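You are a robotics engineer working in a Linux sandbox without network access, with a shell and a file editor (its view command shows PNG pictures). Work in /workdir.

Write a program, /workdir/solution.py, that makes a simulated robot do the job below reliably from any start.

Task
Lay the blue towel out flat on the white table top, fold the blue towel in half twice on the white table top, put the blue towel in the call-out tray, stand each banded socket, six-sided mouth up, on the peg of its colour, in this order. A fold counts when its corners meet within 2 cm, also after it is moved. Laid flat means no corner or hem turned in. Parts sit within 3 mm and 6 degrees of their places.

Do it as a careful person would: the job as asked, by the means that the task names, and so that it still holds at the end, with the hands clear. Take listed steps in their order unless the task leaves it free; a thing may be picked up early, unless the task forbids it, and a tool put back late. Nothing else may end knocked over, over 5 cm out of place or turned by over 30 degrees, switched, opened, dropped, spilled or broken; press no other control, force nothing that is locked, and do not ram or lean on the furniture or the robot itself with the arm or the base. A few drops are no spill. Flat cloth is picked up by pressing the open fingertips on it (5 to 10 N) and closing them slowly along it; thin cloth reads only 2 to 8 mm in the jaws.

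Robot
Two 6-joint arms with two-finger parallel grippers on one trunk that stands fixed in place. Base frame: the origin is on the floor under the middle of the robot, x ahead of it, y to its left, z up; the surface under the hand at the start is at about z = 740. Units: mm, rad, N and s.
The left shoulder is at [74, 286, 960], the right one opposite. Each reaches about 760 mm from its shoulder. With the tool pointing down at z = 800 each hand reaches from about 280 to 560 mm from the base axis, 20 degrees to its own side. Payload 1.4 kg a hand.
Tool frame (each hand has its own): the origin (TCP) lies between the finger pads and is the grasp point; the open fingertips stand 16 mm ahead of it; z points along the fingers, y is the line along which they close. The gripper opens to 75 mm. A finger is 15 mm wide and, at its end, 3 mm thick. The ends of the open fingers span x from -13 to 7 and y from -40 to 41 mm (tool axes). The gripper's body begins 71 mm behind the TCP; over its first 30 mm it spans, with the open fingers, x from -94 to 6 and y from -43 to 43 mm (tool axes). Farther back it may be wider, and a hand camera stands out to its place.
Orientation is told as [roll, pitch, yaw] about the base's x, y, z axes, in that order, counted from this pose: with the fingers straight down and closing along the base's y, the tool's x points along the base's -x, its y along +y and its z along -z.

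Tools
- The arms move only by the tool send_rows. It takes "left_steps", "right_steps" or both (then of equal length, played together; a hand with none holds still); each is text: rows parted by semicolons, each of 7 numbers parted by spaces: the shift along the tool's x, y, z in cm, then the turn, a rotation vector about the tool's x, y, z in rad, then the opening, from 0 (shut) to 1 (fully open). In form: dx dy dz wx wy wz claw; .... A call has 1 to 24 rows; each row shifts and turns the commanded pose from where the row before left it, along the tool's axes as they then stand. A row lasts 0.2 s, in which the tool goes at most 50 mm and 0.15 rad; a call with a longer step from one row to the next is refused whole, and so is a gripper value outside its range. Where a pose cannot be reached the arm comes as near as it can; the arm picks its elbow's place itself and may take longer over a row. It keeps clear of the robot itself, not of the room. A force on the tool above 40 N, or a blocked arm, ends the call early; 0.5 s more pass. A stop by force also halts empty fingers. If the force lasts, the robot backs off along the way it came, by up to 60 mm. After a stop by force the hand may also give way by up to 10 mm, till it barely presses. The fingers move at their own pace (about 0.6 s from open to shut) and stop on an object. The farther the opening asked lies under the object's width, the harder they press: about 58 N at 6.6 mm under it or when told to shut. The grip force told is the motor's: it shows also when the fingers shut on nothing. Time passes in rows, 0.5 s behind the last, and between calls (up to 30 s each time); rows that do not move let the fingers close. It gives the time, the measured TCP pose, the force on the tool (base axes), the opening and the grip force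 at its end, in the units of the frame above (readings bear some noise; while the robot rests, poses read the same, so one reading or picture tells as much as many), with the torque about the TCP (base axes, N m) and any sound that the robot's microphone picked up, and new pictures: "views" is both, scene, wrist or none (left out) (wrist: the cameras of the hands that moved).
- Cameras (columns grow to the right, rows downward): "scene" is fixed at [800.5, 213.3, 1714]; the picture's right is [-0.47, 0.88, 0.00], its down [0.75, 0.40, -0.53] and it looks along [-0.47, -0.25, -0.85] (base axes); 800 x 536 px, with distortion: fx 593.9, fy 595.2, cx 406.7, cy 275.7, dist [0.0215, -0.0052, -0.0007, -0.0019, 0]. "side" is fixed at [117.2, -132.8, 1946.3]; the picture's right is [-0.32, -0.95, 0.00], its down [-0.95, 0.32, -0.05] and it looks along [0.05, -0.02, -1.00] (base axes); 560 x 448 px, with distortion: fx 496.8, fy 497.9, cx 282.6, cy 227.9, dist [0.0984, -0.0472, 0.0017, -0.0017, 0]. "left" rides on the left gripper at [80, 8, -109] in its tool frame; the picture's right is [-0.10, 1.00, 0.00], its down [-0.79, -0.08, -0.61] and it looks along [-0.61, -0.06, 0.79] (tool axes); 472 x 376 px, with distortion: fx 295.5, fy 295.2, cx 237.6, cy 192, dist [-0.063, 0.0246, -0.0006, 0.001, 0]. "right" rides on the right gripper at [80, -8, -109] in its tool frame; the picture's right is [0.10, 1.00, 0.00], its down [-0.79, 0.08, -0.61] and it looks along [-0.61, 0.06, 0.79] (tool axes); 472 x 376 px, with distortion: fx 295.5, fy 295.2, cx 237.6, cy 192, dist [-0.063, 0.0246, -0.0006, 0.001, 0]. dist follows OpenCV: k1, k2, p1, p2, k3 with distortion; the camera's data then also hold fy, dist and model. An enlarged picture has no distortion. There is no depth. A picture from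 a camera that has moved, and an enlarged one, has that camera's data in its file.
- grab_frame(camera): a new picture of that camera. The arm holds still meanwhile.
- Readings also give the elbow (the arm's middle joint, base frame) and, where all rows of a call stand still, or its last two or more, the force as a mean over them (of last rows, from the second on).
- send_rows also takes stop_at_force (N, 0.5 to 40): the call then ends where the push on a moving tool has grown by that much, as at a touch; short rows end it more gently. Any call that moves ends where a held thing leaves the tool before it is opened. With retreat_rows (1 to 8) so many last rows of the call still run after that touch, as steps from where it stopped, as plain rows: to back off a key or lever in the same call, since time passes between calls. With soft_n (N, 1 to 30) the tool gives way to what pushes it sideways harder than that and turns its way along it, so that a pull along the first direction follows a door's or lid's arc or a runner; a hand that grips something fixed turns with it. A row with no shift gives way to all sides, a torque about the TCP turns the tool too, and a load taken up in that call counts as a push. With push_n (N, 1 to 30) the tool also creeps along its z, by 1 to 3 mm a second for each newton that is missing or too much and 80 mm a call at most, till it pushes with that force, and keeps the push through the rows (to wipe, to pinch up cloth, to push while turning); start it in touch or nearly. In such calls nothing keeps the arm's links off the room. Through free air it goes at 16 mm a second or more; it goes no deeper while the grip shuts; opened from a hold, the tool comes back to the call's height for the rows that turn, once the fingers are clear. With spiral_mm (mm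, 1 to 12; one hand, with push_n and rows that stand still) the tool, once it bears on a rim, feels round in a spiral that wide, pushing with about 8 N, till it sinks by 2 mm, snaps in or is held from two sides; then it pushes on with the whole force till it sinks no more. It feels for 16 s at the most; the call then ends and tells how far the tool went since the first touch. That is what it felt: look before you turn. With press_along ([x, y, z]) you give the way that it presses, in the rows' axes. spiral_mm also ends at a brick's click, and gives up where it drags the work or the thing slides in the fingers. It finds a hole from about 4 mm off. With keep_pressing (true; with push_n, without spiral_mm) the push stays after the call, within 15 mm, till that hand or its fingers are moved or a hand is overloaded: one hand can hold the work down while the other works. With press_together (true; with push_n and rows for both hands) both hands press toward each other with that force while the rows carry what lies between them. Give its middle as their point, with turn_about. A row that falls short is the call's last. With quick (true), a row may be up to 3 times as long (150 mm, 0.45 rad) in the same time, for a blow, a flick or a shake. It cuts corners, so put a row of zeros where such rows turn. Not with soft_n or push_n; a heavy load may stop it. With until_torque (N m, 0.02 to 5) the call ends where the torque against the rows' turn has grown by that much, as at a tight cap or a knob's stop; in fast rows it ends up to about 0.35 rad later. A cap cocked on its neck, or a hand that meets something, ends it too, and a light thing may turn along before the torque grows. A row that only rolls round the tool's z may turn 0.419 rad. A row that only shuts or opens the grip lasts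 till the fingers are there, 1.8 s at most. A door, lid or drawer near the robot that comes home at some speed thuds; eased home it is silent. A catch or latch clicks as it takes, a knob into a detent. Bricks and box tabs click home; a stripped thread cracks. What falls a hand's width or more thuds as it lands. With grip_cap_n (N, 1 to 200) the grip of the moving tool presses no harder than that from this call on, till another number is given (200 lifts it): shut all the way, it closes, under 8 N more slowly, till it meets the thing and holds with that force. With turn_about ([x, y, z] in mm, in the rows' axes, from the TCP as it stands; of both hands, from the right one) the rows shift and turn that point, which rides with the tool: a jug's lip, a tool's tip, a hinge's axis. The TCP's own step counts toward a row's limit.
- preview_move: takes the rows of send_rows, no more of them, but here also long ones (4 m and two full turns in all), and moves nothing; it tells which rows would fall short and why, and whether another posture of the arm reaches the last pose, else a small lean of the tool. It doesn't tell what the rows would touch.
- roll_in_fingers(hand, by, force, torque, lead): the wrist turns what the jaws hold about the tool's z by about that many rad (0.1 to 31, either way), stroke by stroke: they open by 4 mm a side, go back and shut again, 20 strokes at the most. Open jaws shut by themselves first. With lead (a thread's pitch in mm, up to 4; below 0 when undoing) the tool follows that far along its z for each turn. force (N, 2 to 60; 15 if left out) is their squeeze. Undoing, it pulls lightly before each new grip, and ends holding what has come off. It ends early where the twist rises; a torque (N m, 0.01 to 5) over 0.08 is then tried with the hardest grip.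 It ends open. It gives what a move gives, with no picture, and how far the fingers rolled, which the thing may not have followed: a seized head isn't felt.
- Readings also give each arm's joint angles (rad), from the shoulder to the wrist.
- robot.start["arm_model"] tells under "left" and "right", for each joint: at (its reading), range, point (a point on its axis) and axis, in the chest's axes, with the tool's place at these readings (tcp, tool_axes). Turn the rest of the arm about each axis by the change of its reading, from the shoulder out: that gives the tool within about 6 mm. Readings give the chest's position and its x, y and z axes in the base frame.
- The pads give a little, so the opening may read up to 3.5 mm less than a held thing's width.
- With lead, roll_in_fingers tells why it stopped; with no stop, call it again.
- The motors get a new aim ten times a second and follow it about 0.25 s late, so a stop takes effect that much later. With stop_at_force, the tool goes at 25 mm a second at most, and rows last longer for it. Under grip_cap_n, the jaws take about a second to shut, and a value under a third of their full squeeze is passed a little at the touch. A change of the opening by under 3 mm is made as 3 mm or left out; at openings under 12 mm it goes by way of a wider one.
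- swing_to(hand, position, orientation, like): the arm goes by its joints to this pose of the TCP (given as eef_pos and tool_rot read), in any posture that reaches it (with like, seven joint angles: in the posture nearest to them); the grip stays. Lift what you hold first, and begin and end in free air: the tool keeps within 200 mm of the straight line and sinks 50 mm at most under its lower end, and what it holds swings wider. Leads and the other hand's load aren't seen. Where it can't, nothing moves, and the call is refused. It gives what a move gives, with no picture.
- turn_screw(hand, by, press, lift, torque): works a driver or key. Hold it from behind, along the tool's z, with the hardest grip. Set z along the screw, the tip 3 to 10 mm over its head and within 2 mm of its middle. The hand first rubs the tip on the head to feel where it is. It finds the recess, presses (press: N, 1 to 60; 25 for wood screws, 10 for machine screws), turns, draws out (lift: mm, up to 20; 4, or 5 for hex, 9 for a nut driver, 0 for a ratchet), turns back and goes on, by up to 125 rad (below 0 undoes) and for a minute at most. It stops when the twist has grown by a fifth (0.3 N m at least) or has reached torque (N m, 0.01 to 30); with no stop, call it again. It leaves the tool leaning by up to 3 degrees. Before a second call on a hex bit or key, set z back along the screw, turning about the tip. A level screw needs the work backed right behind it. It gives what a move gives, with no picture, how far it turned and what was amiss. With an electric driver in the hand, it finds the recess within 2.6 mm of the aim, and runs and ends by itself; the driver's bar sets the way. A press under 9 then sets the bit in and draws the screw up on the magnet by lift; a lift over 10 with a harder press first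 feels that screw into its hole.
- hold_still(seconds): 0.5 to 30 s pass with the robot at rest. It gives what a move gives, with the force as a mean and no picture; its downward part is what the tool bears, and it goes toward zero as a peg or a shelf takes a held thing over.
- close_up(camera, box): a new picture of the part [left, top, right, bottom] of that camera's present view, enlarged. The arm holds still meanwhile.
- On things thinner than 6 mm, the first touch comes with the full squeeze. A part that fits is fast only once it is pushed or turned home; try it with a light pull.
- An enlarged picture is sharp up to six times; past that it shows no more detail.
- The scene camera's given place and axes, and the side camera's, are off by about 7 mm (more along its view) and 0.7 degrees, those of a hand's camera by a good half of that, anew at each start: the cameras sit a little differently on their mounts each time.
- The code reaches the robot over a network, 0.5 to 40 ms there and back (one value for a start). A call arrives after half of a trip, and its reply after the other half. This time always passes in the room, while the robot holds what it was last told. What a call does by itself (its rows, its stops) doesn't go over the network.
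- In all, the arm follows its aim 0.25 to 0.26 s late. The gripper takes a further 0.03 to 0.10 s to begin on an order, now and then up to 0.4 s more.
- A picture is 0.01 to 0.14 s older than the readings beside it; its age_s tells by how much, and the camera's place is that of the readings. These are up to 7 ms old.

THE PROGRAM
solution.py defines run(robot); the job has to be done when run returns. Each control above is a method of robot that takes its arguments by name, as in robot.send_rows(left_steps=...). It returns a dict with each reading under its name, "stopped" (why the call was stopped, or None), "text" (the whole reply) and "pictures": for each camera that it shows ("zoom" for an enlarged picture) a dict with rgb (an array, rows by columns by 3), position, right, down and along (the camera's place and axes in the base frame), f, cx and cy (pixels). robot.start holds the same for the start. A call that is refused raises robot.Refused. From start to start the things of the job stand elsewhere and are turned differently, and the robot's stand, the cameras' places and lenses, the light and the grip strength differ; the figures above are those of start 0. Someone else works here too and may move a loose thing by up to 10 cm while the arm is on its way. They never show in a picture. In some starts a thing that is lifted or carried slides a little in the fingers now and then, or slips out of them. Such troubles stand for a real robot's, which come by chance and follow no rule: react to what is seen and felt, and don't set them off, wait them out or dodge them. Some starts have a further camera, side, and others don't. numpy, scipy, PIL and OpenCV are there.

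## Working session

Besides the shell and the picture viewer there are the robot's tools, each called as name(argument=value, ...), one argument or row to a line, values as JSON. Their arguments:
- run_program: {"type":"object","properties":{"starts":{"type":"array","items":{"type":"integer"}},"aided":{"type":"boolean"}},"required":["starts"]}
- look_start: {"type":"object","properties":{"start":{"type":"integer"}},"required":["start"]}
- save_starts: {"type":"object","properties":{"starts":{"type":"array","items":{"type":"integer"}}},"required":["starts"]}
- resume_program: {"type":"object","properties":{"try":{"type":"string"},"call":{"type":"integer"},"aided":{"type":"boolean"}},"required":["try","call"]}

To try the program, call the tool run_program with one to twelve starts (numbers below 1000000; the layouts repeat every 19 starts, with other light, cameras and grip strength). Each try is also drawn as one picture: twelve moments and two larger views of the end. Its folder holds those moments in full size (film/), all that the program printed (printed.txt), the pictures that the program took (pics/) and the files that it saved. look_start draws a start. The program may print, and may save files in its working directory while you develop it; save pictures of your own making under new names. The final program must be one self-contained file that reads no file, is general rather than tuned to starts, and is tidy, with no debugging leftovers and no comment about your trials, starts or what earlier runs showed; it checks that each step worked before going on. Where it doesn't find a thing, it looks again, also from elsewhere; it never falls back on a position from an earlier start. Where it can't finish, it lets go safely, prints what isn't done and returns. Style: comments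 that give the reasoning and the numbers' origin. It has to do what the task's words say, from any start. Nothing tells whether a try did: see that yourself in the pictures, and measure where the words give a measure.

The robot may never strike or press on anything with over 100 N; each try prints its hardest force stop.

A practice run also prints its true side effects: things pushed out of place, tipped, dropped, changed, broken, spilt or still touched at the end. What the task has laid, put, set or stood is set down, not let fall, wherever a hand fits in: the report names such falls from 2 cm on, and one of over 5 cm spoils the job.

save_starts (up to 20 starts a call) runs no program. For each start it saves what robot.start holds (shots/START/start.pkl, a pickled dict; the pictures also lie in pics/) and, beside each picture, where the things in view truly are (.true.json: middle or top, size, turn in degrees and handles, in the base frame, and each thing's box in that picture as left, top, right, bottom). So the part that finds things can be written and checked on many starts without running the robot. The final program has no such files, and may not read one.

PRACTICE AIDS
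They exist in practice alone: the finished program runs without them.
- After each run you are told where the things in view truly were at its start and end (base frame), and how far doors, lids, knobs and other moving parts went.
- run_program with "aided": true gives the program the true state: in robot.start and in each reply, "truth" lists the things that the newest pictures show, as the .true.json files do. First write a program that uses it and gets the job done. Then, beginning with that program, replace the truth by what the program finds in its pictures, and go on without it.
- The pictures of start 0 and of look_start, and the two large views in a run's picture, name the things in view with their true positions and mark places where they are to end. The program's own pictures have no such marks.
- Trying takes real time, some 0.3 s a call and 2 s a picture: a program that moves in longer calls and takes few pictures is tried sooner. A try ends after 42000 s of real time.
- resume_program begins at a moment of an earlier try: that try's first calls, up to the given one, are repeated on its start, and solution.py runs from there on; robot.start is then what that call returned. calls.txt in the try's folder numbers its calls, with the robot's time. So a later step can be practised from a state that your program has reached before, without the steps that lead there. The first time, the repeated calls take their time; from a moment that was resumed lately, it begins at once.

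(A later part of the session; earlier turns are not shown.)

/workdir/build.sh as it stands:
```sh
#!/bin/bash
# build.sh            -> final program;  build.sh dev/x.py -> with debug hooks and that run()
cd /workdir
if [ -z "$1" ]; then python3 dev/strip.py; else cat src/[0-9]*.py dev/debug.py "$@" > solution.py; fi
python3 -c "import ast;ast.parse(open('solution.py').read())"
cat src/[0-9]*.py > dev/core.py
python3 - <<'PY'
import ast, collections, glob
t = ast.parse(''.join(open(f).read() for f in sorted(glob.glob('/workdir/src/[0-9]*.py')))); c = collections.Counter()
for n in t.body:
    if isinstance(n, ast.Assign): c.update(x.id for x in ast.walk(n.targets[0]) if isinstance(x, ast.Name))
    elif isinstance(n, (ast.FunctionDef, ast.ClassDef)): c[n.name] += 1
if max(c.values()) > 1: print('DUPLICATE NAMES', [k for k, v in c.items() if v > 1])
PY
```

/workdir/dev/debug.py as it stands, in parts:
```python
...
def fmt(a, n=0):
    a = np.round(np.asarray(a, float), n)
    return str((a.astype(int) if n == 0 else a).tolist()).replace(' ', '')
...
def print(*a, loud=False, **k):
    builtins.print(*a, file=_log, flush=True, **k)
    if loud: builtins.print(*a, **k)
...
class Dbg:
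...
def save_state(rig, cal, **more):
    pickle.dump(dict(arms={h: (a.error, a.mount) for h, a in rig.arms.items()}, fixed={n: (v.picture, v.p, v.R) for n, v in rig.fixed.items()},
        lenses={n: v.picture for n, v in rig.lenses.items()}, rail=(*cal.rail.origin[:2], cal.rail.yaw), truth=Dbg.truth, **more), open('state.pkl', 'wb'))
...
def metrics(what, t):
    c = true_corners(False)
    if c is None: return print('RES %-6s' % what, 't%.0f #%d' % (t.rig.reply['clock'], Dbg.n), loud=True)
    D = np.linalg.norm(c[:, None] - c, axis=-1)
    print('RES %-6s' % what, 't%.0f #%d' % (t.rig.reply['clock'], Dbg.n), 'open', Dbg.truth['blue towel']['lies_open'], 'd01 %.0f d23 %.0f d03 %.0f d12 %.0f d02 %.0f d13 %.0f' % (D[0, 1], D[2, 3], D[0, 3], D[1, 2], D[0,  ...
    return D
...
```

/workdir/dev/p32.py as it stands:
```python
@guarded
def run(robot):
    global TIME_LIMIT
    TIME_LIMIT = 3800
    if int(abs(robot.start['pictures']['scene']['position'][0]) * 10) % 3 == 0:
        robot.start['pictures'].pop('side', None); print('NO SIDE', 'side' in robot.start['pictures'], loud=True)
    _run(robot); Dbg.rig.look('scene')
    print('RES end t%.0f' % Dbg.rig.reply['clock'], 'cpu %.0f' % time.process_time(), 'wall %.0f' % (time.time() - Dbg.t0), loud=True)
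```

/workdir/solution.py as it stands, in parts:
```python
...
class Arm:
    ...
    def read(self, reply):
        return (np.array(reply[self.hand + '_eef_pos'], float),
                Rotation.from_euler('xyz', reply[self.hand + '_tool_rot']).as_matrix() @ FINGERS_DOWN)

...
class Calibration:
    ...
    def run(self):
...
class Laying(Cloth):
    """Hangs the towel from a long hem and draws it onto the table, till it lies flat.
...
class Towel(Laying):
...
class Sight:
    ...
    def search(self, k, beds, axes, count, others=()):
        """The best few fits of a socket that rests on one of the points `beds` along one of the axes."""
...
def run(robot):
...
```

run_program(
  starts=[40,41,42,43,45,47,48,49,50,53,54,56],
  aided=true,
)

```text
start 40: the program ran to its end; ended at 0 s after 0 calls; force stops 0; side effects: none; picture: runs/125_start40/film.png
truly, at the start (base frame, mm): blue towel middle [380.0, 92.0, 767.0], its own corners [[462.0, 195.0, 753.0], [400.0, 82.0, 741.0], [299.0, -4.0, 742.0], [324.0, 102.0, 741.0]], 16% lying open; white table top top [500.0, -170.0, 740.0], turned 90.0 degrees; call-out tray top [479.0, 380.0, 744.0], turned -90.0 degrees; red banded socket middle [196.0, 151.0, 755.0], turned 7.0 degrees; blue banded socket middle [246.0, 448.0, 755.0], turned 126.0 degrees; green banded socket middle [198.0, 424.0, 755.0], turned -66.0 degrees; yellow banded socket middle [247.0, 384.0, 755.0], turned -179.0 degrees; purple banded socket middle [266.0, 524.0, 755.0], turned -11.0 degrees; orange banded socket middle [204.0, 477.0, 755.0], turned -163.0 degrees; white banded socket middle [264.0, 282.0, 755.0], turned -129.0 degrees; black banded socket middle [192.0, 309.0, 755.0], turned 75.0 degrees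; pink banded socket middle [246.0, 113.0, 755.0], turned -145.0 degrees; call-out tray middle [445.0, 380.0, 754.0], turned -90.0 degrees; guide plate middle [276.0, 725.0, 748.0], turned -90.0 degrees
truly, at the end (base frame, mm): blue towel middle [380.0, 92.0, 767.0], its own corners [[462.0, 195.0, 753.0], [400.0, 82.0, 741.0], [299.0, -4.0, 742.0], [324.0, 102.0, 741.0]], 16% lying open; white table top top [500.0, -170.0, 740.0], turned 90.0 degrees; call-out tray top [479.0, 380.0, 744.0], turned -90.0 degrees; red banded socket middle [196.0, 151.0, 755.0], turned 7.0 degrees; blue banded socket middle [246.0, 448.0, 755.0], turned 126.0 degrees; green banded socket middle [198.0, 424.0, 755.0], turned -66.0 degrees; yellow banded socket middle [247.0, 384.0, 755.0], turned -179.0 degrees; purple banded socket middle [266.0, 524.0, 755.0], turned -11.0 degrees; orange banded socket middle [204.0, 477.0, 755.0], turned -163.0 degrees; white banded socket middle [264.0, 282.0, 755.0], turned -129.0 degrees; black banded socket middle [192.0, 309.0, 755.0], turned 75.0 degrees; pink banded socket middle [246.0, 113.0, 755.0], turned -145.0 degrees; call-out tray middle [445.0, 380.0, 754.0], turned -90.0 degrees; guide plate middle [276.0, 725.0, 748.0], turned -90.0 degrees
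NO SIDE False
CRASH   File "solution.py", line 2885, in run     _run(robot); Dbg.rig.look('scene')     ^^^^ NameError: name '_run' is not defined. Did you mean: 'run'?

start 41: the program ran to its end; ended at 0 s after 0 calls; force stops 0; side effects: none; picture: runs/125_start41/film.png
truly, at the start (base frame, mm): blue towel middle [349.0, -270.0, 767.0], its own corners [[464.0, -217.0, 744.0], [346.0, -264.0, 741.0], [215.0, -301.0, 746.0], [365.0, -208.0, 744.0]], 19% lying open; white table top top [304.0, -474.0, 740.0], turned 45.0 degrees; call-out tray top [678.0, -70.0, 744.0], turned -135.0 degrees; red banded socket middle [345.0, 3.0, 755.0], turned -80.0 degrees; blue banded socket middle [443.0, -1.0, 755.0], turned 161.0 degrees; green banded socket middle [470.0, 32.0, 755.0], turned 156.0 degrees; yellow banded socket middle [523.0, 68.0, 755.0], turned 75.0 degrees; purple banded socket middle [385.0, 51.0, 755.0], turned 124.0 degrees; orange banded socket middle [580.0, 205.0, 755.0], turned -145.0 degrees; white banded socket middle [621.0, 240.0, 755.0], turned -111.0 degrees; black banded socket middle [549.0, 114.0, 755.0], turned -153.0 degrees; pink banded socket middle [533.0, 174.0, 755.0], turned -161.0 degrees
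truly, at the end (base frame, mm): blue towel middle [349.0, -270.0, 767.0], its own corners [[464.0, -217.0, 744.0], [346.0, -264.0, 741.0], [215.0, -301.0, 746.0], [365.0, -208.0, 744.0]], 19% lying open; white table top top [304.0, -474.0, 740.0], turned 45.0 degrees; call-out tray top [678.0, -70.0, 744.0], turned -135.0 degrees; red banded socket middle [345.0, 3.0, 755.0], turned -80.0 degrees; blue banded socket middle [443.0, -1.0, 755.0], turned 161.0 degrees; green banded socket middle [470.0, 32.0, 755.0], turned 156.0 degrees; yellow banded socket middle [523.0, 68.0, 755.0], turned 75.0 degrees; purple banded socket middle [385.0, 51.0, 755.0], turned 124.0 degrees; orange banded socket middle [580.0, 205.0, 755.0], turned -145.0 degrees; white banded socket middle [621.0, 240.0, 755.0], turned -111.0 degrees; black banded socket middle [549.0, 114.0, 755.0], turned -153.0 degrees; pink banded socket middle [533.0, 174.0, 755.0], turned -161.0 degrees
CRASH   File "solution.py", line 2885, in run     _run(robot); Dbg.rig.look('scene')     ^^^^ NameError: name '_run' is not defined. Did you mean: 'run'?

start 42: the program ran to its end; ended at 0 s after 0 calls; force stops 0; side effects: none; picture: runs/125_start42/film.png
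truly, at the start (base frame, mm): blue towel middle [380.0, 97.0, 768.0], its own corners [[454.0, 202.0, 741.0], [396.0, 142.0, 741.0], [325.0, -29.0, 741.0], [334.0, 147.0, 741.0]], 18% lying open; white table top top [500.0, -170.0, 740.0], turned 90.0 degrees; call-out tray top [479.0, 380.0, 744.0], turned -90.0 degrees; red banded socket middle [276.0, 334.0, 755.0], turned 119.0 degrees; blue banded socket middle [195.0, 447.0, 755.0], turned -139.0 degrees; green banded socket middle [250.0, 545.0, 755.0], turned 67.0 degrees; yellow banded socket middle [189.0, 522.0, 755.0], turned -25.0 degrees; purple banded socket middle [280.0, 279.0, 755.0], turned -138.0 degrees; orange banded socket middle [253.0, 83.0, 755.0], turned 83.0 degrees; white banded socket middle [270.0, 443.0, 755.0], turned 101.0 degrees; black banded socket middle [212.0, 318.0, 755.0], turned -84.0 degrees; pink banded socket middle [200.0, 257.0, 755.0], turned -56.0 degrees; call-out tray middle [445.0, 380.0, 754.0], turned -90.0 degrees
truly, at the end (base frame, mm): blue towel middle [380.0, 97.0, 768.0], its own corners [[454.0, 202.0, 741.0], [396.0, 142.0, 741.0], [325.0, -29.0, 741.0], [334.0, 147.0, 741.0]], 18% lying open; white table top top [500.0, -170.0, 740.0], turned 90.0 degrees; call-out tray top [479.0, 380.0, 744.0], turned -90.0 degrees; red banded socket middle [276.0, 334.0, 755.0], turned 119.0 degrees; blue banded socket middle [195.0, 447.0, 755.0], turned -139.0 degrees; green banded socket middle [250.0, 545.0, 755.0], turned 67.0 degrees; yellow banded socket middle [189.0, 522.0, 755.0], turned -25.0 degrees; purple banded socket middle [280.0, 279.0, 755.0], turned -138.0 degrees; orange banded socket middle [253.0, 83.0, 755.0], turned 83.0 degrees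; white banded socket middle [270.0, 443.0, 755.0], turned 101.0 degrees; black banded socket middle [212.0, 318.0, 755.0], turned -84.0 degrees; pink banded socket middle [200.0, 257.0, 755.0], turned -56.0 degrees; call-out tray middle [445.0, 380.0, 754.0], turned -90.0 degrees
NO SIDE False
CRASH   File "solution.py", line 2885, in run     _run(robot); Dbg.rig.look('scene')     ^^^^ NameError: name '_run' is not defined. Did you mean: 'run'?

start 43: the program ran to its end; ended at 0 s after 0 calls; force stops 0; side effects: none; picture: runs/125_start43/film.png
truly, at the start (base frame, mm): blue towel middle [336.0, -342.0, 767.0], its own corners [[467.0, -307.0, 747.0], [353.0, -331.0, 741.0], [210.0, -359.0, 741.0], [279.0, -274.0, 741.0]], 17% lying open; white table top top [304.0, -544.0, 740.0], turned 45.0 degrees; call-out tray top [678.0, -141.0, 744.0], turned -135.0 degrees; red banded socket middle [553.0, 62.0, 755.0], turned -154.0 degrees; blue banded socket middle [471.0, -11.0, 755.0], turned -113.0 degrees; green banded socket middle [590.0, 155.0, 755.0], turned 116.0 degrees; yellow banded socket middle [518.0, 34.0, 755.0], turned -24.0 degrees; purple banded socket middle [450.0, 35.0, 755.0], turned 6.0 degrees; orange banded socket middle [547.0, 113.0, 755.0], turned 176.0 degrees; white banded socket middle [410.0, -40.0, 755.0], turned 108.0 degrees; black banded socket middle [384.0, -80.0, 755.0], turned -65.0 degrees; pink banded socket middle [602.0, 74.0, 755.0], turned -143.0 degrees
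truly, at the end (base frame, mm): blue towel middle [336.0, -342.0, 767.0], its own corners [[467.0, -307.0, 747.0], [353.0, -331.0, 741.0], [210.0, -359.0, 741.0], [279.0, -274.0, 741.0]], 17% lying open; white table top top [304.0, -544.0, 740.0], turned 45.0 degrees; call-out tray top [678.0, -141.0, 744.0], turned -135.0 degrees; red banded socket middle [553.0, 62.0, 755.0], turned -154.0 degrees; blue banded socket middle [471.0, -11.0, 755.0], turned -113.0 degrees; green banded socket middle [590.0, 155.0, 755.0], turned 116.0 degrees; yellow banded socket middle [518.0, 34.0, 755.0], turned -24.0 degrees; purple banded socket middle [450.0, 35.0, 755.0], turned 6.0 degrees; orange banded socket middle [547.0, 113.0, 755.0], turned 176.0 degrees; white banded socket middle [410.0, -40.0, 755.0], turned 108.0 degrees; black banded socket middle [384.0, -80.0, 755.0], turned -65.0 degrees; pink banded socket middle [602.0, 74.0, 755.0], turned -143.0 degrees
CRASH   File "solution.py", line 2885, in run     _run(robot); Dbg.rig.look('scene')     ^^^^ NameError: name '_run' is not defined. Did you mean: 'run'?

start 45: the program ran to its end; ended at 0 s after 0 calls; force stops 0; side effects: none; picture: runs/125_start45/film.png
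truly, at the start (base frame, mm): blue towel middle [397.0, -260.0, 768.0], its own corners [[517.0, -193.0, 741.0], [432.0, -250.0, 741.0], [251.0, -316.0, 741.0], [350.0, -186.0, 741.0]], 20% lying open; white table top top [304.0, -474.0, 740.0], turned 45.0 degrees; call-out tray top [678.0, -70.0, 744.0], turned -135.0 degrees; red banded socket middle [430.0, 8.0, 755.0], turned -157.0 degrees; blue banded socket middle [424.0, -40.0, 755.0], turned -175.0 degrees; green banded socket middle [297.0, -60.0, 755.0], turned 97.0 degrees; yellow banded socket middle [515.0, 65.0, 755.0], turned 95.0 degrees; purple banded socket middle [566.0, 163.0, 755.0], turned -68.0 degrees; orange banded socket middle [576.0, 218.0, 755.0], turned 37.0 degrees; white banded socket middle [487.0, 116.0, 755.0], turned -174.0 degrees; black banded socket middle [262.0, -85.0, 755.0], turned -33.0 degrees; pink banded socket middle [656.0, 210.0, 755.0], turned -67.0 degrees
truly, at the end (base frame, mm): blue towel middle [397.0, -260.0, 768.0], its own corners [[517.0, -193.0, 741.0], [432.0, -250.0, 741.0], [251.0, -316.0, 741.0], [350.0, -186.0, 741.0]], 20% lying open; white table top top [304.0, -474.0, 740.0], turned 45.0 degrees; call-out tray top [678.0, -70.0, 744.0], turned -135.0 degrees; red banded socket middle [430.0, 8.0, 755.0], turned -157.0 degrees; blue banded socket middle [424.0, -40.0, 755.0], turned -175.0 degrees; green banded socket middle [297.0, -60.0, 755.0], turned 97.0 degrees; yellow banded socket middle [515.0, 65.0, 755.0], turned 95.0 degrees; purple banded socket middle [566.0, 163.0, 755.0], turned -68.0 degrees; orange banded socket middle [576.0, 218.0, 755.0], turned 37.0 degrees; white banded socket middle [487.0, 116.0, 755.0], turned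 -174.0 degrees; black banded socket middle [262.0, -85.0, 755.0], turned -33.0 degrees; pink banded socket middle [656.0, 210.0, 755.0], turned -67.0 degrees
CRASH   File "solution.py", line 2885, in run     _run(robot); Dbg.rig.look('scene')     ^^^^ NameError: name '_run' is not defined. Did you mean: 'run'?

start 47: the program ran to its end; ended at 0 s after 0 calls; force stops 0; side effects: none; picture: runs/125_start47/film.png
truly, at the start (base frame, mm): blue towel middle [375.0, -292.0, 770.0], its own corners [[497.0, -221.0, 746.0], [415.0, -276.0, 741.0], [281.0, -332.0, 741.0], [333.0, -221.0, 741.0]], 18% lying open; white table top top [304.0, -474.0, 740.0], turned 45.0 degrees; call-out tray top [678.0, -70.0, 744.0], turned -135.0 degrees; red banded socket middle [432.0, 4.0, 755.0], turned 54.0 degrees; blue banded socket middle [461.0, 91.0, 755.0], turned 104.0 degrees; green banded socket middle [539.0, 146.0, 755.0], turned 156.0 degrees; yellow banded socket middle [312.0, -94.0, 755.0], turned 121.0 degrees; purple banded socket middle [425.0, 56.0, 755.0], turned -127.0 degrees; orange banded socket middle [572.0, 200.0, 755.0], turned -135.0 degrees; white banded socket middle [496.0, 60.0, 755.0], turned -154.0 degrees; black banded socket middle [359.0, -9.0, 755.0], turned 46.0 degrees; pink banded socket middle [478.0, 146.0, 755.0], turned -133.0 degrees
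truly, at the end (base frame, mm): blue towel middle [375.0, -292.0, 770.0], its own corners [[497.0, -221.0, 746.0], [415.0, -276.0, 741.0], [281.0, -332.0, 741.0], [333.0, -221.0, 741.0]], 18% lying open; white table top top [304.0, -474.0, 740.0], turned 45.0 degrees; call-out tray top [678.0, -70.0, 744.0], turned -135.0 degrees; red banded socket middle [432.0, 4.0, 755.0], turned 54.0 degrees; blue banded socket middle [461.0, 91.0, 755.0], turned 104.0 degrees; green banded socket middle [539.0, 146.0, 755.0], turned 156.0 degrees; yellow banded socket middle [312.0, -94.0, 755.0], turned 121.0 degrees; purple banded socket middle [425.0, 56.0, 755.0], turned -127.0 degrees; orange banded socket middle [572.0, 200.0, 755.0], turned -135.0 degrees; white banded socket middle [496.0, 60.0, 755.0], turned -154.0 degrees; black banded socket middle [359.0, -9.0, 755.0], turned 46.0 degrees; pink banded socket middle [478.0, 146.0, 755.0], turned -133.0 degrees
NO SIDE False
CRASH   File "solution.py", line 2885, in run     _run(robot); Dbg.rig.look('scene')     ^^^^ NameError: name '_run' is not defined. Did you mean: 'run'?

start 48: the program ran to its end; ended at 0 s after 0 calls; force stops 0; side effects: none; picture: runs/125_start48/film.png
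truly, at the start (base frame, mm): blue towel middle [350.0, -297.0, 763.0], its own corners [[487.0, -258.0, 741.0], [370.0, -281.0, 741.0], [206.0, -329.0, 741.0], [296.0, -232.0, 741.0]], 19% lying open; white table top top [304.0, -474.0, 740.0], turned 45.0 degrees; call-out tray top [678.0, -70.0, 744.0], turned -135.0 degrees; red banded socket middle [410.0, -4.0, 755.0], turned -98.0 degrees; blue banded socket middle [365.0, -23.0, 755.0], turned -93.0 degrees; green banded socket middle [517.0, 54.0, 755.0], turned -172.0 degrees; yellow banded socket middle [438.0, 93.0, 755.0], turned 110.0 degrees; purple banded socket middle [545.0, 158.0, 755.0], turned 43.0 degrees; orange banded socket middle [607.0, 224.0, 755.0], turned -133.0 degrees; white banded socket middle [325.0, -64.0, 755.0], turned -97.0 degrees; black banded socket middle [715.0, 189.0, 755.0], turned -86.0 degrees; pink banded socket middle [628.0, 180.0, 755.0], turned -93.0 degrees
truly, at the end (base frame, mm): blue towel middle [350.0, -297.0, 763.0], its own corners [[487.0, -258.0, 741.0], [370.0, -281.0, 741.0], [206.0, -329.0, 741.0], [296.0, -232.0, 741.0]], 19% lying open; white table top top [304.0, -474.0, 740.0], turned 45.0 degrees; call-out tray top [678.0, -70.0, 744.0], turned -135.0 degrees; red banded socket middle [410.0, -4.0, 755.0], turned -98.0 degrees; blue banded socket middle [365.0, -23.0, 755.0], turned -93.0 degrees; green banded socket middle [517.0, 54.0, 755.0], turned -172.0 degrees; yellow banded socket middle [438.0, 93.0, 755.0], turned 110.0 degrees; purple banded socket middle [545.0, 158.0, 755.0], turned 43.0 degrees; orange banded socket middle [607.0, 224.0, 755.0], turned -133.0 degrees; white banded socket middle [325.0, -64.0, 755.0], turned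 -97.0 degrees; black banded socket middle [715.0, 189.0, 755.0], turned -86.0 degrees; pink banded socket middle [628.0, 180.0, 755.0], turned -93.0 degrees
NO SIDE False
CRASH   File "solution.py", line 2885, in run     _run(robot); Dbg.rig.look('scene')     ^^^^ NameError: name '_run' is not defined. Did you mean: 'run'?

start 49: the program ran to its end; ended at 0 s after 0 calls; force stops 0; side effects: none; picture: runs/125_start49/film.png
truly, at the start (base frame, mm): blue towel middle [380.0, 81.0, 762.0], its own corners [[442.0, 212.0, 750.0], [391.0, 98.0, 741.0], [326.0, -54.0, 742.0], [319.0, 144.0, 741.0]], 26% lying open; white table top top [500.0, -170.0, 740.0], turned 90.0 degrees; call-out tray top [479.0, 380.0, 744.0], turned -90.0 degrees; red banded socket middle [186.0, 226.0, 755.0], turned 98.0 degrees; blue banded socket middle [188.0, 301.0, 755.0], turned -37.0 degrees; green banded socket middle [267.0, 415.0, 755.0], turned -116.0 degrees; yellow banded socket middle [253.0, 507.0, 755.0], turned -16.0 degrees; purple banded socket middle [233.0, 207.0, 755.0], turned -58.0 degrees; orange banded socket middle [184.0, 567.0, 755.0], turned -99.0 degrees; white banded socket middle [208.0, 497.0, 755.0], turned -42.0 degrees; black banded socket middle [271.0, 333.0, 755.0], turned -57.0 degrees; pink banded socket middle [261.0, 458.0, 755.0], turned -102.0 degrees; call-out tray middle [445.0, 380.0, 754.0], turned -90.0 degrees; guide plate middle [276.0, 725.0, 748.0], turned -90.0 degrees
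truly, at the end (base frame, mm): blue towel middle [380.0, 81.0, 762.0], its own corners [[442.0, 212.0, 750.0], [391.0, 98.0, 741.0], [326.0, -54.0, 742.0], [319.0, 144.0, 741.0]], 26% lying open; white table top top [500.0, -170.0, 740.0], turned 90.0 degrees; call-out tray top [479.0, 380.0, 744.0], turned -90.0 degrees; red banded socket middle [186.0, 226.0, 755.0], turned 98.0 degrees; blue banded socket middle [188.0, 301.0, 755.0], turned -37.0 degrees; green banded socket middle [267.0, 415.0, 755.0], turned -116.0 degrees; yellow banded socket middle [253.0, 507.0, 755.0], turned -16.0 degrees; purple banded socket middle [233.0, 207.0, 755.0], turned -58.0 degrees; orange banded socket middle [184.0, 567.0, 755.0], turned -99.0 degrees; white banded socket middle [208.0, 497.0, 755.0], turned -42.0 degrees; black banded socket middle [271.0, 333.0, 755.0], turned -57.0 degrees; pink banded socket middle [261.0, 458.0, 755.0], turned -102.0 degrees; call-out tray middle [445.0, 380.0, 754.0], turned -90.0 degrees; guide plate middle [276.0, 725.0, 748.0], turned -90.0 degrees
CRASH   File "solution.py", line 2885, in run     _run(robot); Dbg.rig.look('scene')     ^^^^ NameError: name '_run' is not defined. Did you mean: 'run'?

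start 50: the program ran to its end; ended at 0 s after 0 calls; force stops 0; side effects: none; picture: runs/125_start50/film.png
truly, at the start (base frame, mm): blue towel middle [446.0, -1.0, 765.0], its own corners [[441.0, 145.0, 741.0], [458.0, 29.0, 741.0], [435.0, -140.0, 743.0], [379.0, 11.0, 741.0]], 20% lying open; white table top top [500.0, -170.0, 740.0], turned 90.0 degrees; call-out tray top [479.0, 380.0, 744.0], turned -90.0 degrees; red banded socket middle [198.0, 245.0, 755.0], turned -116.0 degrees; blue banded socket middle [268.0, 368.0, 755.0], turned 98.0 degrees; green banded socket middle [259.0, 501.0, 755.0], turned -94.0 degrees; yellow banded socket middle [227.0, 342.0, 755.0], turned -7.0 degrees; purple banded socket middle [256.0, 294.0, 755.0], turned -161.0 degrees; orange banded socket middle [275.0, 412.0, 755.0], turned 100.0 degrees; white banded socket middle [226.0, 136.0, 755.0], turned -1.0 degrees; black banded socket middle [210.0, 528.0, 755.0], turned 87.0 degrees; pink banded socket middle [220.0, 445.0, 755.0], turned -68.0 degrees; call-out tray middle [445.0, 380.0, 754.0], turned -90.0 degrees
truly, at the end (base frame, mm): blue towel middle [446.0, -1.0, 765.0], its own corners [[441.0, 145.0, 741.0], [458.0, 29.0, 741.0], [435.0, -140.0, 743.0], [379.0, 11.0, 741.0]], 20% lying open; white table top top [500.0, -170.0, 740.0], turned 90.0 degrees; call-out tray top [479.0, 380.0, 744.0], turned -90.0 degrees; red banded socket middle [198.0, 245.0, 755.0], turned -116.0 degrees; blue banded socket middle [268.0, 368.0, 755.0], turned 98.0 degrees; green banded socket middle [259.0, 501.0, 755.0], turned -94.0 degrees; yellow banded socket middle [227.0, 342.0, 755.0], turned -7.0 degrees; purple banded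 socket middle [256.0, 294.0, 755.0], turned -161.0 degrees; orange banded socket middle [275.0, 412.0, 755.0], turned 100.0 degrees; white banded socket middle [226.0, 136.0, 755.0], turned -1.0 degrees; black banded socket middle [210.0, 528.0, 755.0], turned 87.0 degrees; pink banded socket middle [220.0, 445.0, 755.0], turned -68.0 degrees; call-out tray middle [445.0, 380.0, 754.0], turned -90.0 degrees
CRASH   File "solution.py", line 2885, in run     _run(robot); Dbg.rig.look('scene')     ^^^^ NameError: name '_run' is not defined. Did you mean: 'run'?

start 53: the program ran to its end; ended at 0 s after 0 calls; force stops 0; side effects: none; picture: runs/125_start53/film.png
truly, at the start (base frame, mm): blue towel middle [383.0, 101.0, 765.0], its own corners [[455.0, 214.0, 743.0], [404.0, 139.0, 741.0], [330.0, -45.0, 742.0], [309.0, 132.0, 741.0]], 21% lying open; white table top top [500.0, -170.0, 740.0], turned 90.0 degrees; call-out tray top [479.0, 380.0, 744.0], turned -90.0 degrees; red banded socket middle [272.0, 468.0, 755.0], turned -108.0 degrees; blue banded socket middle [237.0, 223.0, 755.0], turned 94.0 degrees; green banded socket middle [232.0, 360.0, 755.0], turned -119.0 degrees; yellow banded socket middle [271.0, 330.0, 755.0], turned 13.0 degrees; purple banded socket middle [200.0, 59.0, 755.0], turned 52.0 degrees; orange banded socket middle [213.0, 506.0, 755.0], turned -102.0 degrees; white banded socket middle [231.0, 300.0, 755.0], turned 97.0 degrees; black banded socket middle [272.0, 516.0, 755.0], turned -73.0 degrees; pink banded socket middle [204.0, 450.0, 755.0], turned -109.0 degrees; call-out tray middle [445.0, 380.0, 754.0], turned -90.0 degrees
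truly, at the end (base frame, mm): blue towel middle [383.0, 101.0, 765.0], its own corners [[455.0, 214.0, 743.0], [404.0, 139.0, 741.0], [330.0, -45.0, 742.0], [309.0, 132.0, 741.0]], 21% lying open; white table top top [500.0, -170.0, 740.0], turned 90.0 degrees; call-out tray top [479.0, 380.0, 744.0], turned -90.0 degrees; red banded socket middle [272.0, 468.0, 755.0], turned -108.0 degrees; blue banded socket middle [237.0, 223.0, 755.0], turned 94.0 degrees; green banded socket middle [232.0, 360.0, 755.0], turned -119.0 degrees; yellow banded socket middle [271.0, 330.0, 755.0], turned 13.0 degrees; purple banded socket middle [200.0, 59.0, 755.0], turned 52.0 degrees; orange banded socket middle [213.0, 506.0, 755.0], turned -102.0 degrees; white banded socket middle [231.0, 300.0, 755.0], turned 97.0 degrees; black banded socket middle [272.0, 516.0, 755.0], turned -73.0 degrees; pink banded socket middle [204.0, 450.0, 755.0], turned -109.0 degrees; call-out tray middle [445.0, 380.0, 754.0], turned -90.0 degrees
CRASH   File "solution.py", line 2885, in run     _run(robot); Dbg.rig.look('scene')     ^^^^ NameError: name '_run' is not defined. Did you mean: 'run'?

start 54: the program ran to its end; ended at 0 s after 0 calls; force stops 0; side effects: none; picture: runs/125_start54/film.png
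truly, at the start (base frame, mm): blue towel middle [371.0, -236.0, 763.0], its own corners [[439.0, -109.0, 742.0], [396.0, -199.0, 741.0], [322.0, -364.0, 741.0], [271.0, -204.0, 741.0]], 21% lying open; white table top top [500.0, -470.0, 740.0], turned 90.0 degrees; call-out tray top [479.0, 80.0, 744.0], turned -90.0 degrees; red banded socket middle [372.0, -124.0, 755.0], turned 99.0 degrees; blue banded socket middle [275.0, -54.0, 755.0], turned 153.0 degrees; green banded socket middle [198.0, 134.0, 755.0], turned -51.0 degrees; yellow banded socket middle [234.0, 84.0, 755.0], turned 157.0 degrees; purple banded socket middle [194.0, 37.0, 755.0], turned -97.0 degrees; orange banded socket middle [192.0, 187.0, 755.0], turned -102.0 degrees; white banded socket middle [213.0, -64.0, 755.0], turned 73.0 degrees; black banded socket middle [197.0, 243.0, 755.0], turned -12.0 degrees; pink banded socket middle [276.0, 186.0, 755.0], turned -179.0 degrees; call-out tray middle [445.0, 80.0, 754.0], turned -90.0 degrees
truly, at the end (base frame, mm): blue towel middle [371.0, -236.0, 763.0], its own corners [[439.0, -109.0, 742.0], [396.0, -199.0, 741.0], [322.0, -364.0, 741.0], [271.0, -204.0, 741.0]], 21% lying open; white table top top [500.0, -470.0, 740.0], turned 90.0 degrees; call-out tray top [479.0, 80.0, 744.0], turned -90.0 degrees; red banded socket middle [372.0, -124.0, 755.0], turned 99.0 degrees; blue banded socket middle [275.0, -54.0, 755.0], turned 153.0 degrees; green banded socket middle [198.0, 134.0, 755.0], turned -51.0 degrees; yellow banded socket middle [234.0, 84.0, 755.0], turned 157.0 degrees; purple banded socket middle [194.0, 37.0, 755.0], turned -97.0 degrees; orange banded socket middle [192.0, 187.0, 755.0], turned -102.0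 degrees; white banded socket middle [213.0, -64.0, 755.0], turned 73.0 degrees; black banded socket middle [197.0, 243.0, 755.0], turned -12.0 degrees; pink banded socket middle [276.0, 186.0, 755.0], turned -179.0 degrees; call-out tray middle [445.0, 80.0, 754.0], turned -90.0 degrees
CRASH   File "solution.py", line 2885, in run     _run(robot); Dbg.rig.look('scene')     ^^^^ NameError: name '_run' is not defined. Did you mean: 'run'?

start 56: the program ran to its end; ended at 0 s after 0 calls; force stops 0; side effects: none; picture: runs/125_start56/film.png
truly, at the start (base frame, mm): blue towel middle [402.0, 44.0, 766.0], its own corners [[470.0, 172.0, 748.0], [417.0, 75.0, 742.0], [349.0, -57.0, 741.0], [312.0, 34.0, 742.0]], 17% lying open; white table top top [500.0, -170.0, 740.0], turned 90.0 degrees; call-out tray top [479.0, 380.0, 744.0], turned -90.0 degrees; red banded socket middle [213.0, 310.0, 755.0], turned -66.0 degrees; blue banded socket middle [194.0, 202.0, 755.0], turned 137.0 degrees; green banded socket middle [208.0, 358.0, 755.0], turned 32.0 degrees; yellow banded socket middle [263.0, 506.0, 755.0], turned -116.0 degrees; purple banded socket middle [242.0, 582.0, 755.0], turned 47.0 degrees; orange banded socket middle [277.0, 432.0, 755.0], turned -107.0 degrees; white banded socket middle [254.0, 385.0, 755.0], turned -157.0 degrees; black banded socket middle [270.0, 276.0, 755.0], turned -53.0 degrees; pink banded socket middle [215.0, 156.0, 755.0], turned 176.0 degrees; call-out tray middle [445.0, 380.0, 754.0], turned -90.0 degrees; guide plate middle [276.0, 725.0, 748.0], turned -90.0 degrees; rocker arm middle [254.0, 803.0, 745.0], turned -90.0 degrees
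truly, at the end (base frame, mm): blue towel middle [402.0, 44.0, 766.0], its own corners [[470.0, 172.0, 748.0], [417.0, 75.0, 742.0], [349.0, -57.0, 741.0], [312.0, 34.0, 742.0]], 17% lying open; white table top top [500.0, -170.0, 740.0], turned 90.0 degrees; call-out tray top [479.0, 380.0, 744.0], turned -90.0 degrees; red banded socket middle [213.0, 310.0, 755.0], turned -66.0 degrees; blue banded socket middle [194.0, 202.0, 755.0], turned 137.0 degrees; green banded socket middle [208.0, 358.0, 755.0], turned 32.0 degrees; yellow banded socket middle [263.0, 506.0, 755.0], turned -116.0 degrees; purple banded socket middle [242.0, 582.0, 755.0], turned 47.0 degrees; orange banded socket middle [277.0, 432.0, 755.0], turned -107.0 degrees; white banded socket middle [254.0, 385.0, 755.0], turned -157.0 degrees; black banded socket middle [270.0, 276.0, 755.0], turned -53.0 degrees; pink banded socket middle [215.0, 156.0, 755.0], turned 176.0 degrees; call-out tray middle [445.0, 380.0, 754.0], turned -90.0 degrees; guide plate middle [276.0, 725.0, 748.0], turned -90.0 degrees; rocker arm middle [254.0, 803.0, 745.0], turned -90.0 degrees
CRASH   File "solution.py", line 2885, in run     _run(robot); Dbg.rig.look('scene')     ^^^^ NameError: name '_run' is not defined. Did you mean: 'run'?
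```

```bash
cd /workdir/dev && python3 - <<'EOF'
head = '''_run = run
_T = Towel.__init__
def _dT(self, shop):
    save_state(shop.rig, Dbg.cal, edge=vars(shop.edge), lane=vars(shop.lane), sockets=shop.sockets); print('towel begins at', Dbg.n, 't%.0f' % shop.rig.reply['clock'], 'lane', fmt(shop.lane.origin), fmt(shop.lane.out, 2), shop.lane.depth)
    Dbg.verbose = True; Dbg.shop = shop; _T(self, shop)
Towel.__init__ = _dT
_L = Laying.lay_out
def _dL(self, anew):
    o = _L(self, anew); metrics('flat', self); return o
Laying.lay_out = _dL
'''
s = open('p32.py').read(); open('p32.py', 'w').write(head + s)
EOF
sed -i "s/D\[0, 2\], D\[1, 3\]), loud=True)/D[0, 2], D[1, 3]))/" debug.py; cd .. && ./build.sh dev/p32.py; head -30 dev/mock.py; python3 -m pyflakes solution.py 2>&1 | head -5
```

```text
"""Kinematic mock: exercises the towel's code paths and checks reach, for any saved start."""
from off import *
import core, time, builtins
LOG = []
core.fmt = fmt; core.Q = {}
for n in ('check_sockets', 'check_one', 'check_held', 'snap', 'true_corners', 'fold_data'): setattr(core, n, lambda *a: None)
core.log = lambda *a, **k: LOG.append(' '.join(map(str, a)))
class Refused(Exception): pass
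class Robot:
    Refused = Refused
    def __init__(s, n): s.start = start(n); s.r = {k: v for k, v in s.start.items() if k != 'pictures'}; s.r['stopped'] = None; s.notes = []
    def hold_still(s, seconds): s.r['clock'] += seconds + .8; return dict(s.r)
    def send_rows(s, **a):
        paths = {}
        for h in HANDS:
            if h + '_steps' not in a: continue
            p, R = s.rig.arms[h].read(s.r); rows = np.array([[float(v) for v in r.split()] for r in a[h + '_steps'].split(';')])
            assert np.linalg.norm(rows[:, :3], axis=1).max() <= 5 and np.linalg.norm(rows[:, 3:6], axis=1).max() <= .15 and len(rows) <= 24
            paths[h] = []
            for r in rows: p = p + R @ r[:3] * 10; R = R @ rot(r[3:6]); paths[h].append((p + R @ FINGER_END, R))
            if 'push_n' in a and abs((R @ a['press_along'])[2]) > .9: p = p + UP * (TABLE_Z + 2 - (p + R @ FINGER_END)[2])
            s.r[h + '_eef_pos'] = p; s.r[h + '_tool_rot'] = Rotation.from_matrix(R @ FINGERS_DOWN).as_euler('xyz'); s.r[h + '_opening'] = max(rows[-1, 6] * 75, 3)
        for i in range(len(rows)):
            gap = s.rig.arm_gap({h: paths[h][i] for h in paths})
            room = min(s.rig.room(h, *paths[h][i]) for h in paths)
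            if gap < 45 or room < 0.015:
                import traceback
                s.notes.append('%s gap %.0f room %.2f %s' % ([f.name + ':' + f.line[:38] for f in traceback.extract_stack() if f.name not in ('send_rows', 'call', 'send', 'move', 'carry', 'go', 'shift')][-1], gap, room, ''.join(h[0] + fmt(paths[h][i][0]) for h in paths if s.rig.room(h, *paths[h][i]) == room))); break
        s.r['clock'] += .2 * len(rows) + .7
        return dict(s.r)
python3.13: No module named pyflakes
```

```bash
cd /workdir/dev && cat > smoke.py <<'EOF'
"""undefined globals and attributes in solution.py, and that run() gets to its first call"""
import os, dis, builtins, pickle, types, re
os.makedirs('/workdir/tmp/smoke', exist_ok=True); os.chdir('/workdir/tmp/smoke')
src = open('/workdir/solution.py').read(); code = compile(src, 'solution.py', 'exec'); G = {'__name__': 'solution'}; exec(code, G)
def walk(c):
    yield c
    for k in c.co_consts:
        if isinstance(k, types.CodeType): yield from walk(k)
print('undefined:', sorted({i.argval for c in walk(code) for i in dis.get_instructions(c) if i.opname == 'LOAD_GLOBAL' and i.argval not in G and not hasattr(builtins, i.argval)}))
print('attrs:', sorted({a for a in re.findall(r'\b(?:self|rig|shop|lane|outline)\.(\w+)', src) if not re.search(r'def %s\(|\.%s\b[^=\n(]*= ' % (a, a), src)}))
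class First(BaseException): pass
class Robot:
    class Refused(Exception): pass
    start = pickle.load(open('/workdir/shots/3/start.pkl', 'rb'))
    def __getattr__(self, name): raise First(name)
try: G['run'](Robot())
except First as e: print('reached first call:', e)
EOF
python3 smoke.py
```

```text
undefined: []
attrs: ['BLURS', 'FIXED_SPREAD', 'SLACK', 'USUAL']
reached first call: send_rows
```

```bash
cd /workdir; ls; wc -l src/*.py; cat dev/p32.py; cd dev && python3 smoke.py
```

```text
build.sh
dev
pics
runs
shots
solution.py
src
start0
tmp
   148 src/10_geometry.py
    80 src/20_view.py
   306 src/30_rig.py
   268 src/40_rail.py
    78 src/45_table.py
   191 src/50_outline.py
   227 src/60_towel.py
   321 src/62_lay.py
   291 src/64_fold.py
   203 src/70_sight.py
   309 src/72_sockets.py
   231 src/74_handle.py
    98 src/80_job.py
  2751 total
_run = run
_T = Towel.__init__
def _dT(self, shop):
    save_state(shop.rig, Dbg.cal, edge=vars(shop.edge), lane=vars(shop.lane), sockets=shop.sockets); print('towel begins at', Dbg.n, 't%.0f' % shop.rig.reply['clock'], 'lane', fmt(shop.lane.origin), fmt(shop.lane.out, 2), shop.lane.depth)
    Dbg.verbose = True; Dbg.shop = shop; _T(self, shop)
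Towel.__init__ = _dT
_L = Laying.lay_out
def _dL(self, anew):
    o = _L(self, anew); metrics('flat', self); return o
Laying.lay_out = _dL
@guarded
def run(robot):
    global TIME_LIMIT
    TIME_LIMIT = 3800
    if int(abs(robot.start['pictures']['scene']['position'][0]) * 10) % 3 == 0:
        robot.start['pictures'].pop('side', None); print('NO SIDE', 'side' in robot.start['pictures'], loud=True)
    _run(robot); Dbg.rig.look('scene')
    print('RES end t%.0f' % Dbg.rig.reply['clock'], 'cpu %.0f' % time.process_time(), 'wall %.0f' % (time.time() - Dbg.t0), loud=True)
undefined: []
attrs: ['BLURS', 'FIXED_SPREAD', 'SLACK', 'USUAL']
reached first call: send_rows
```

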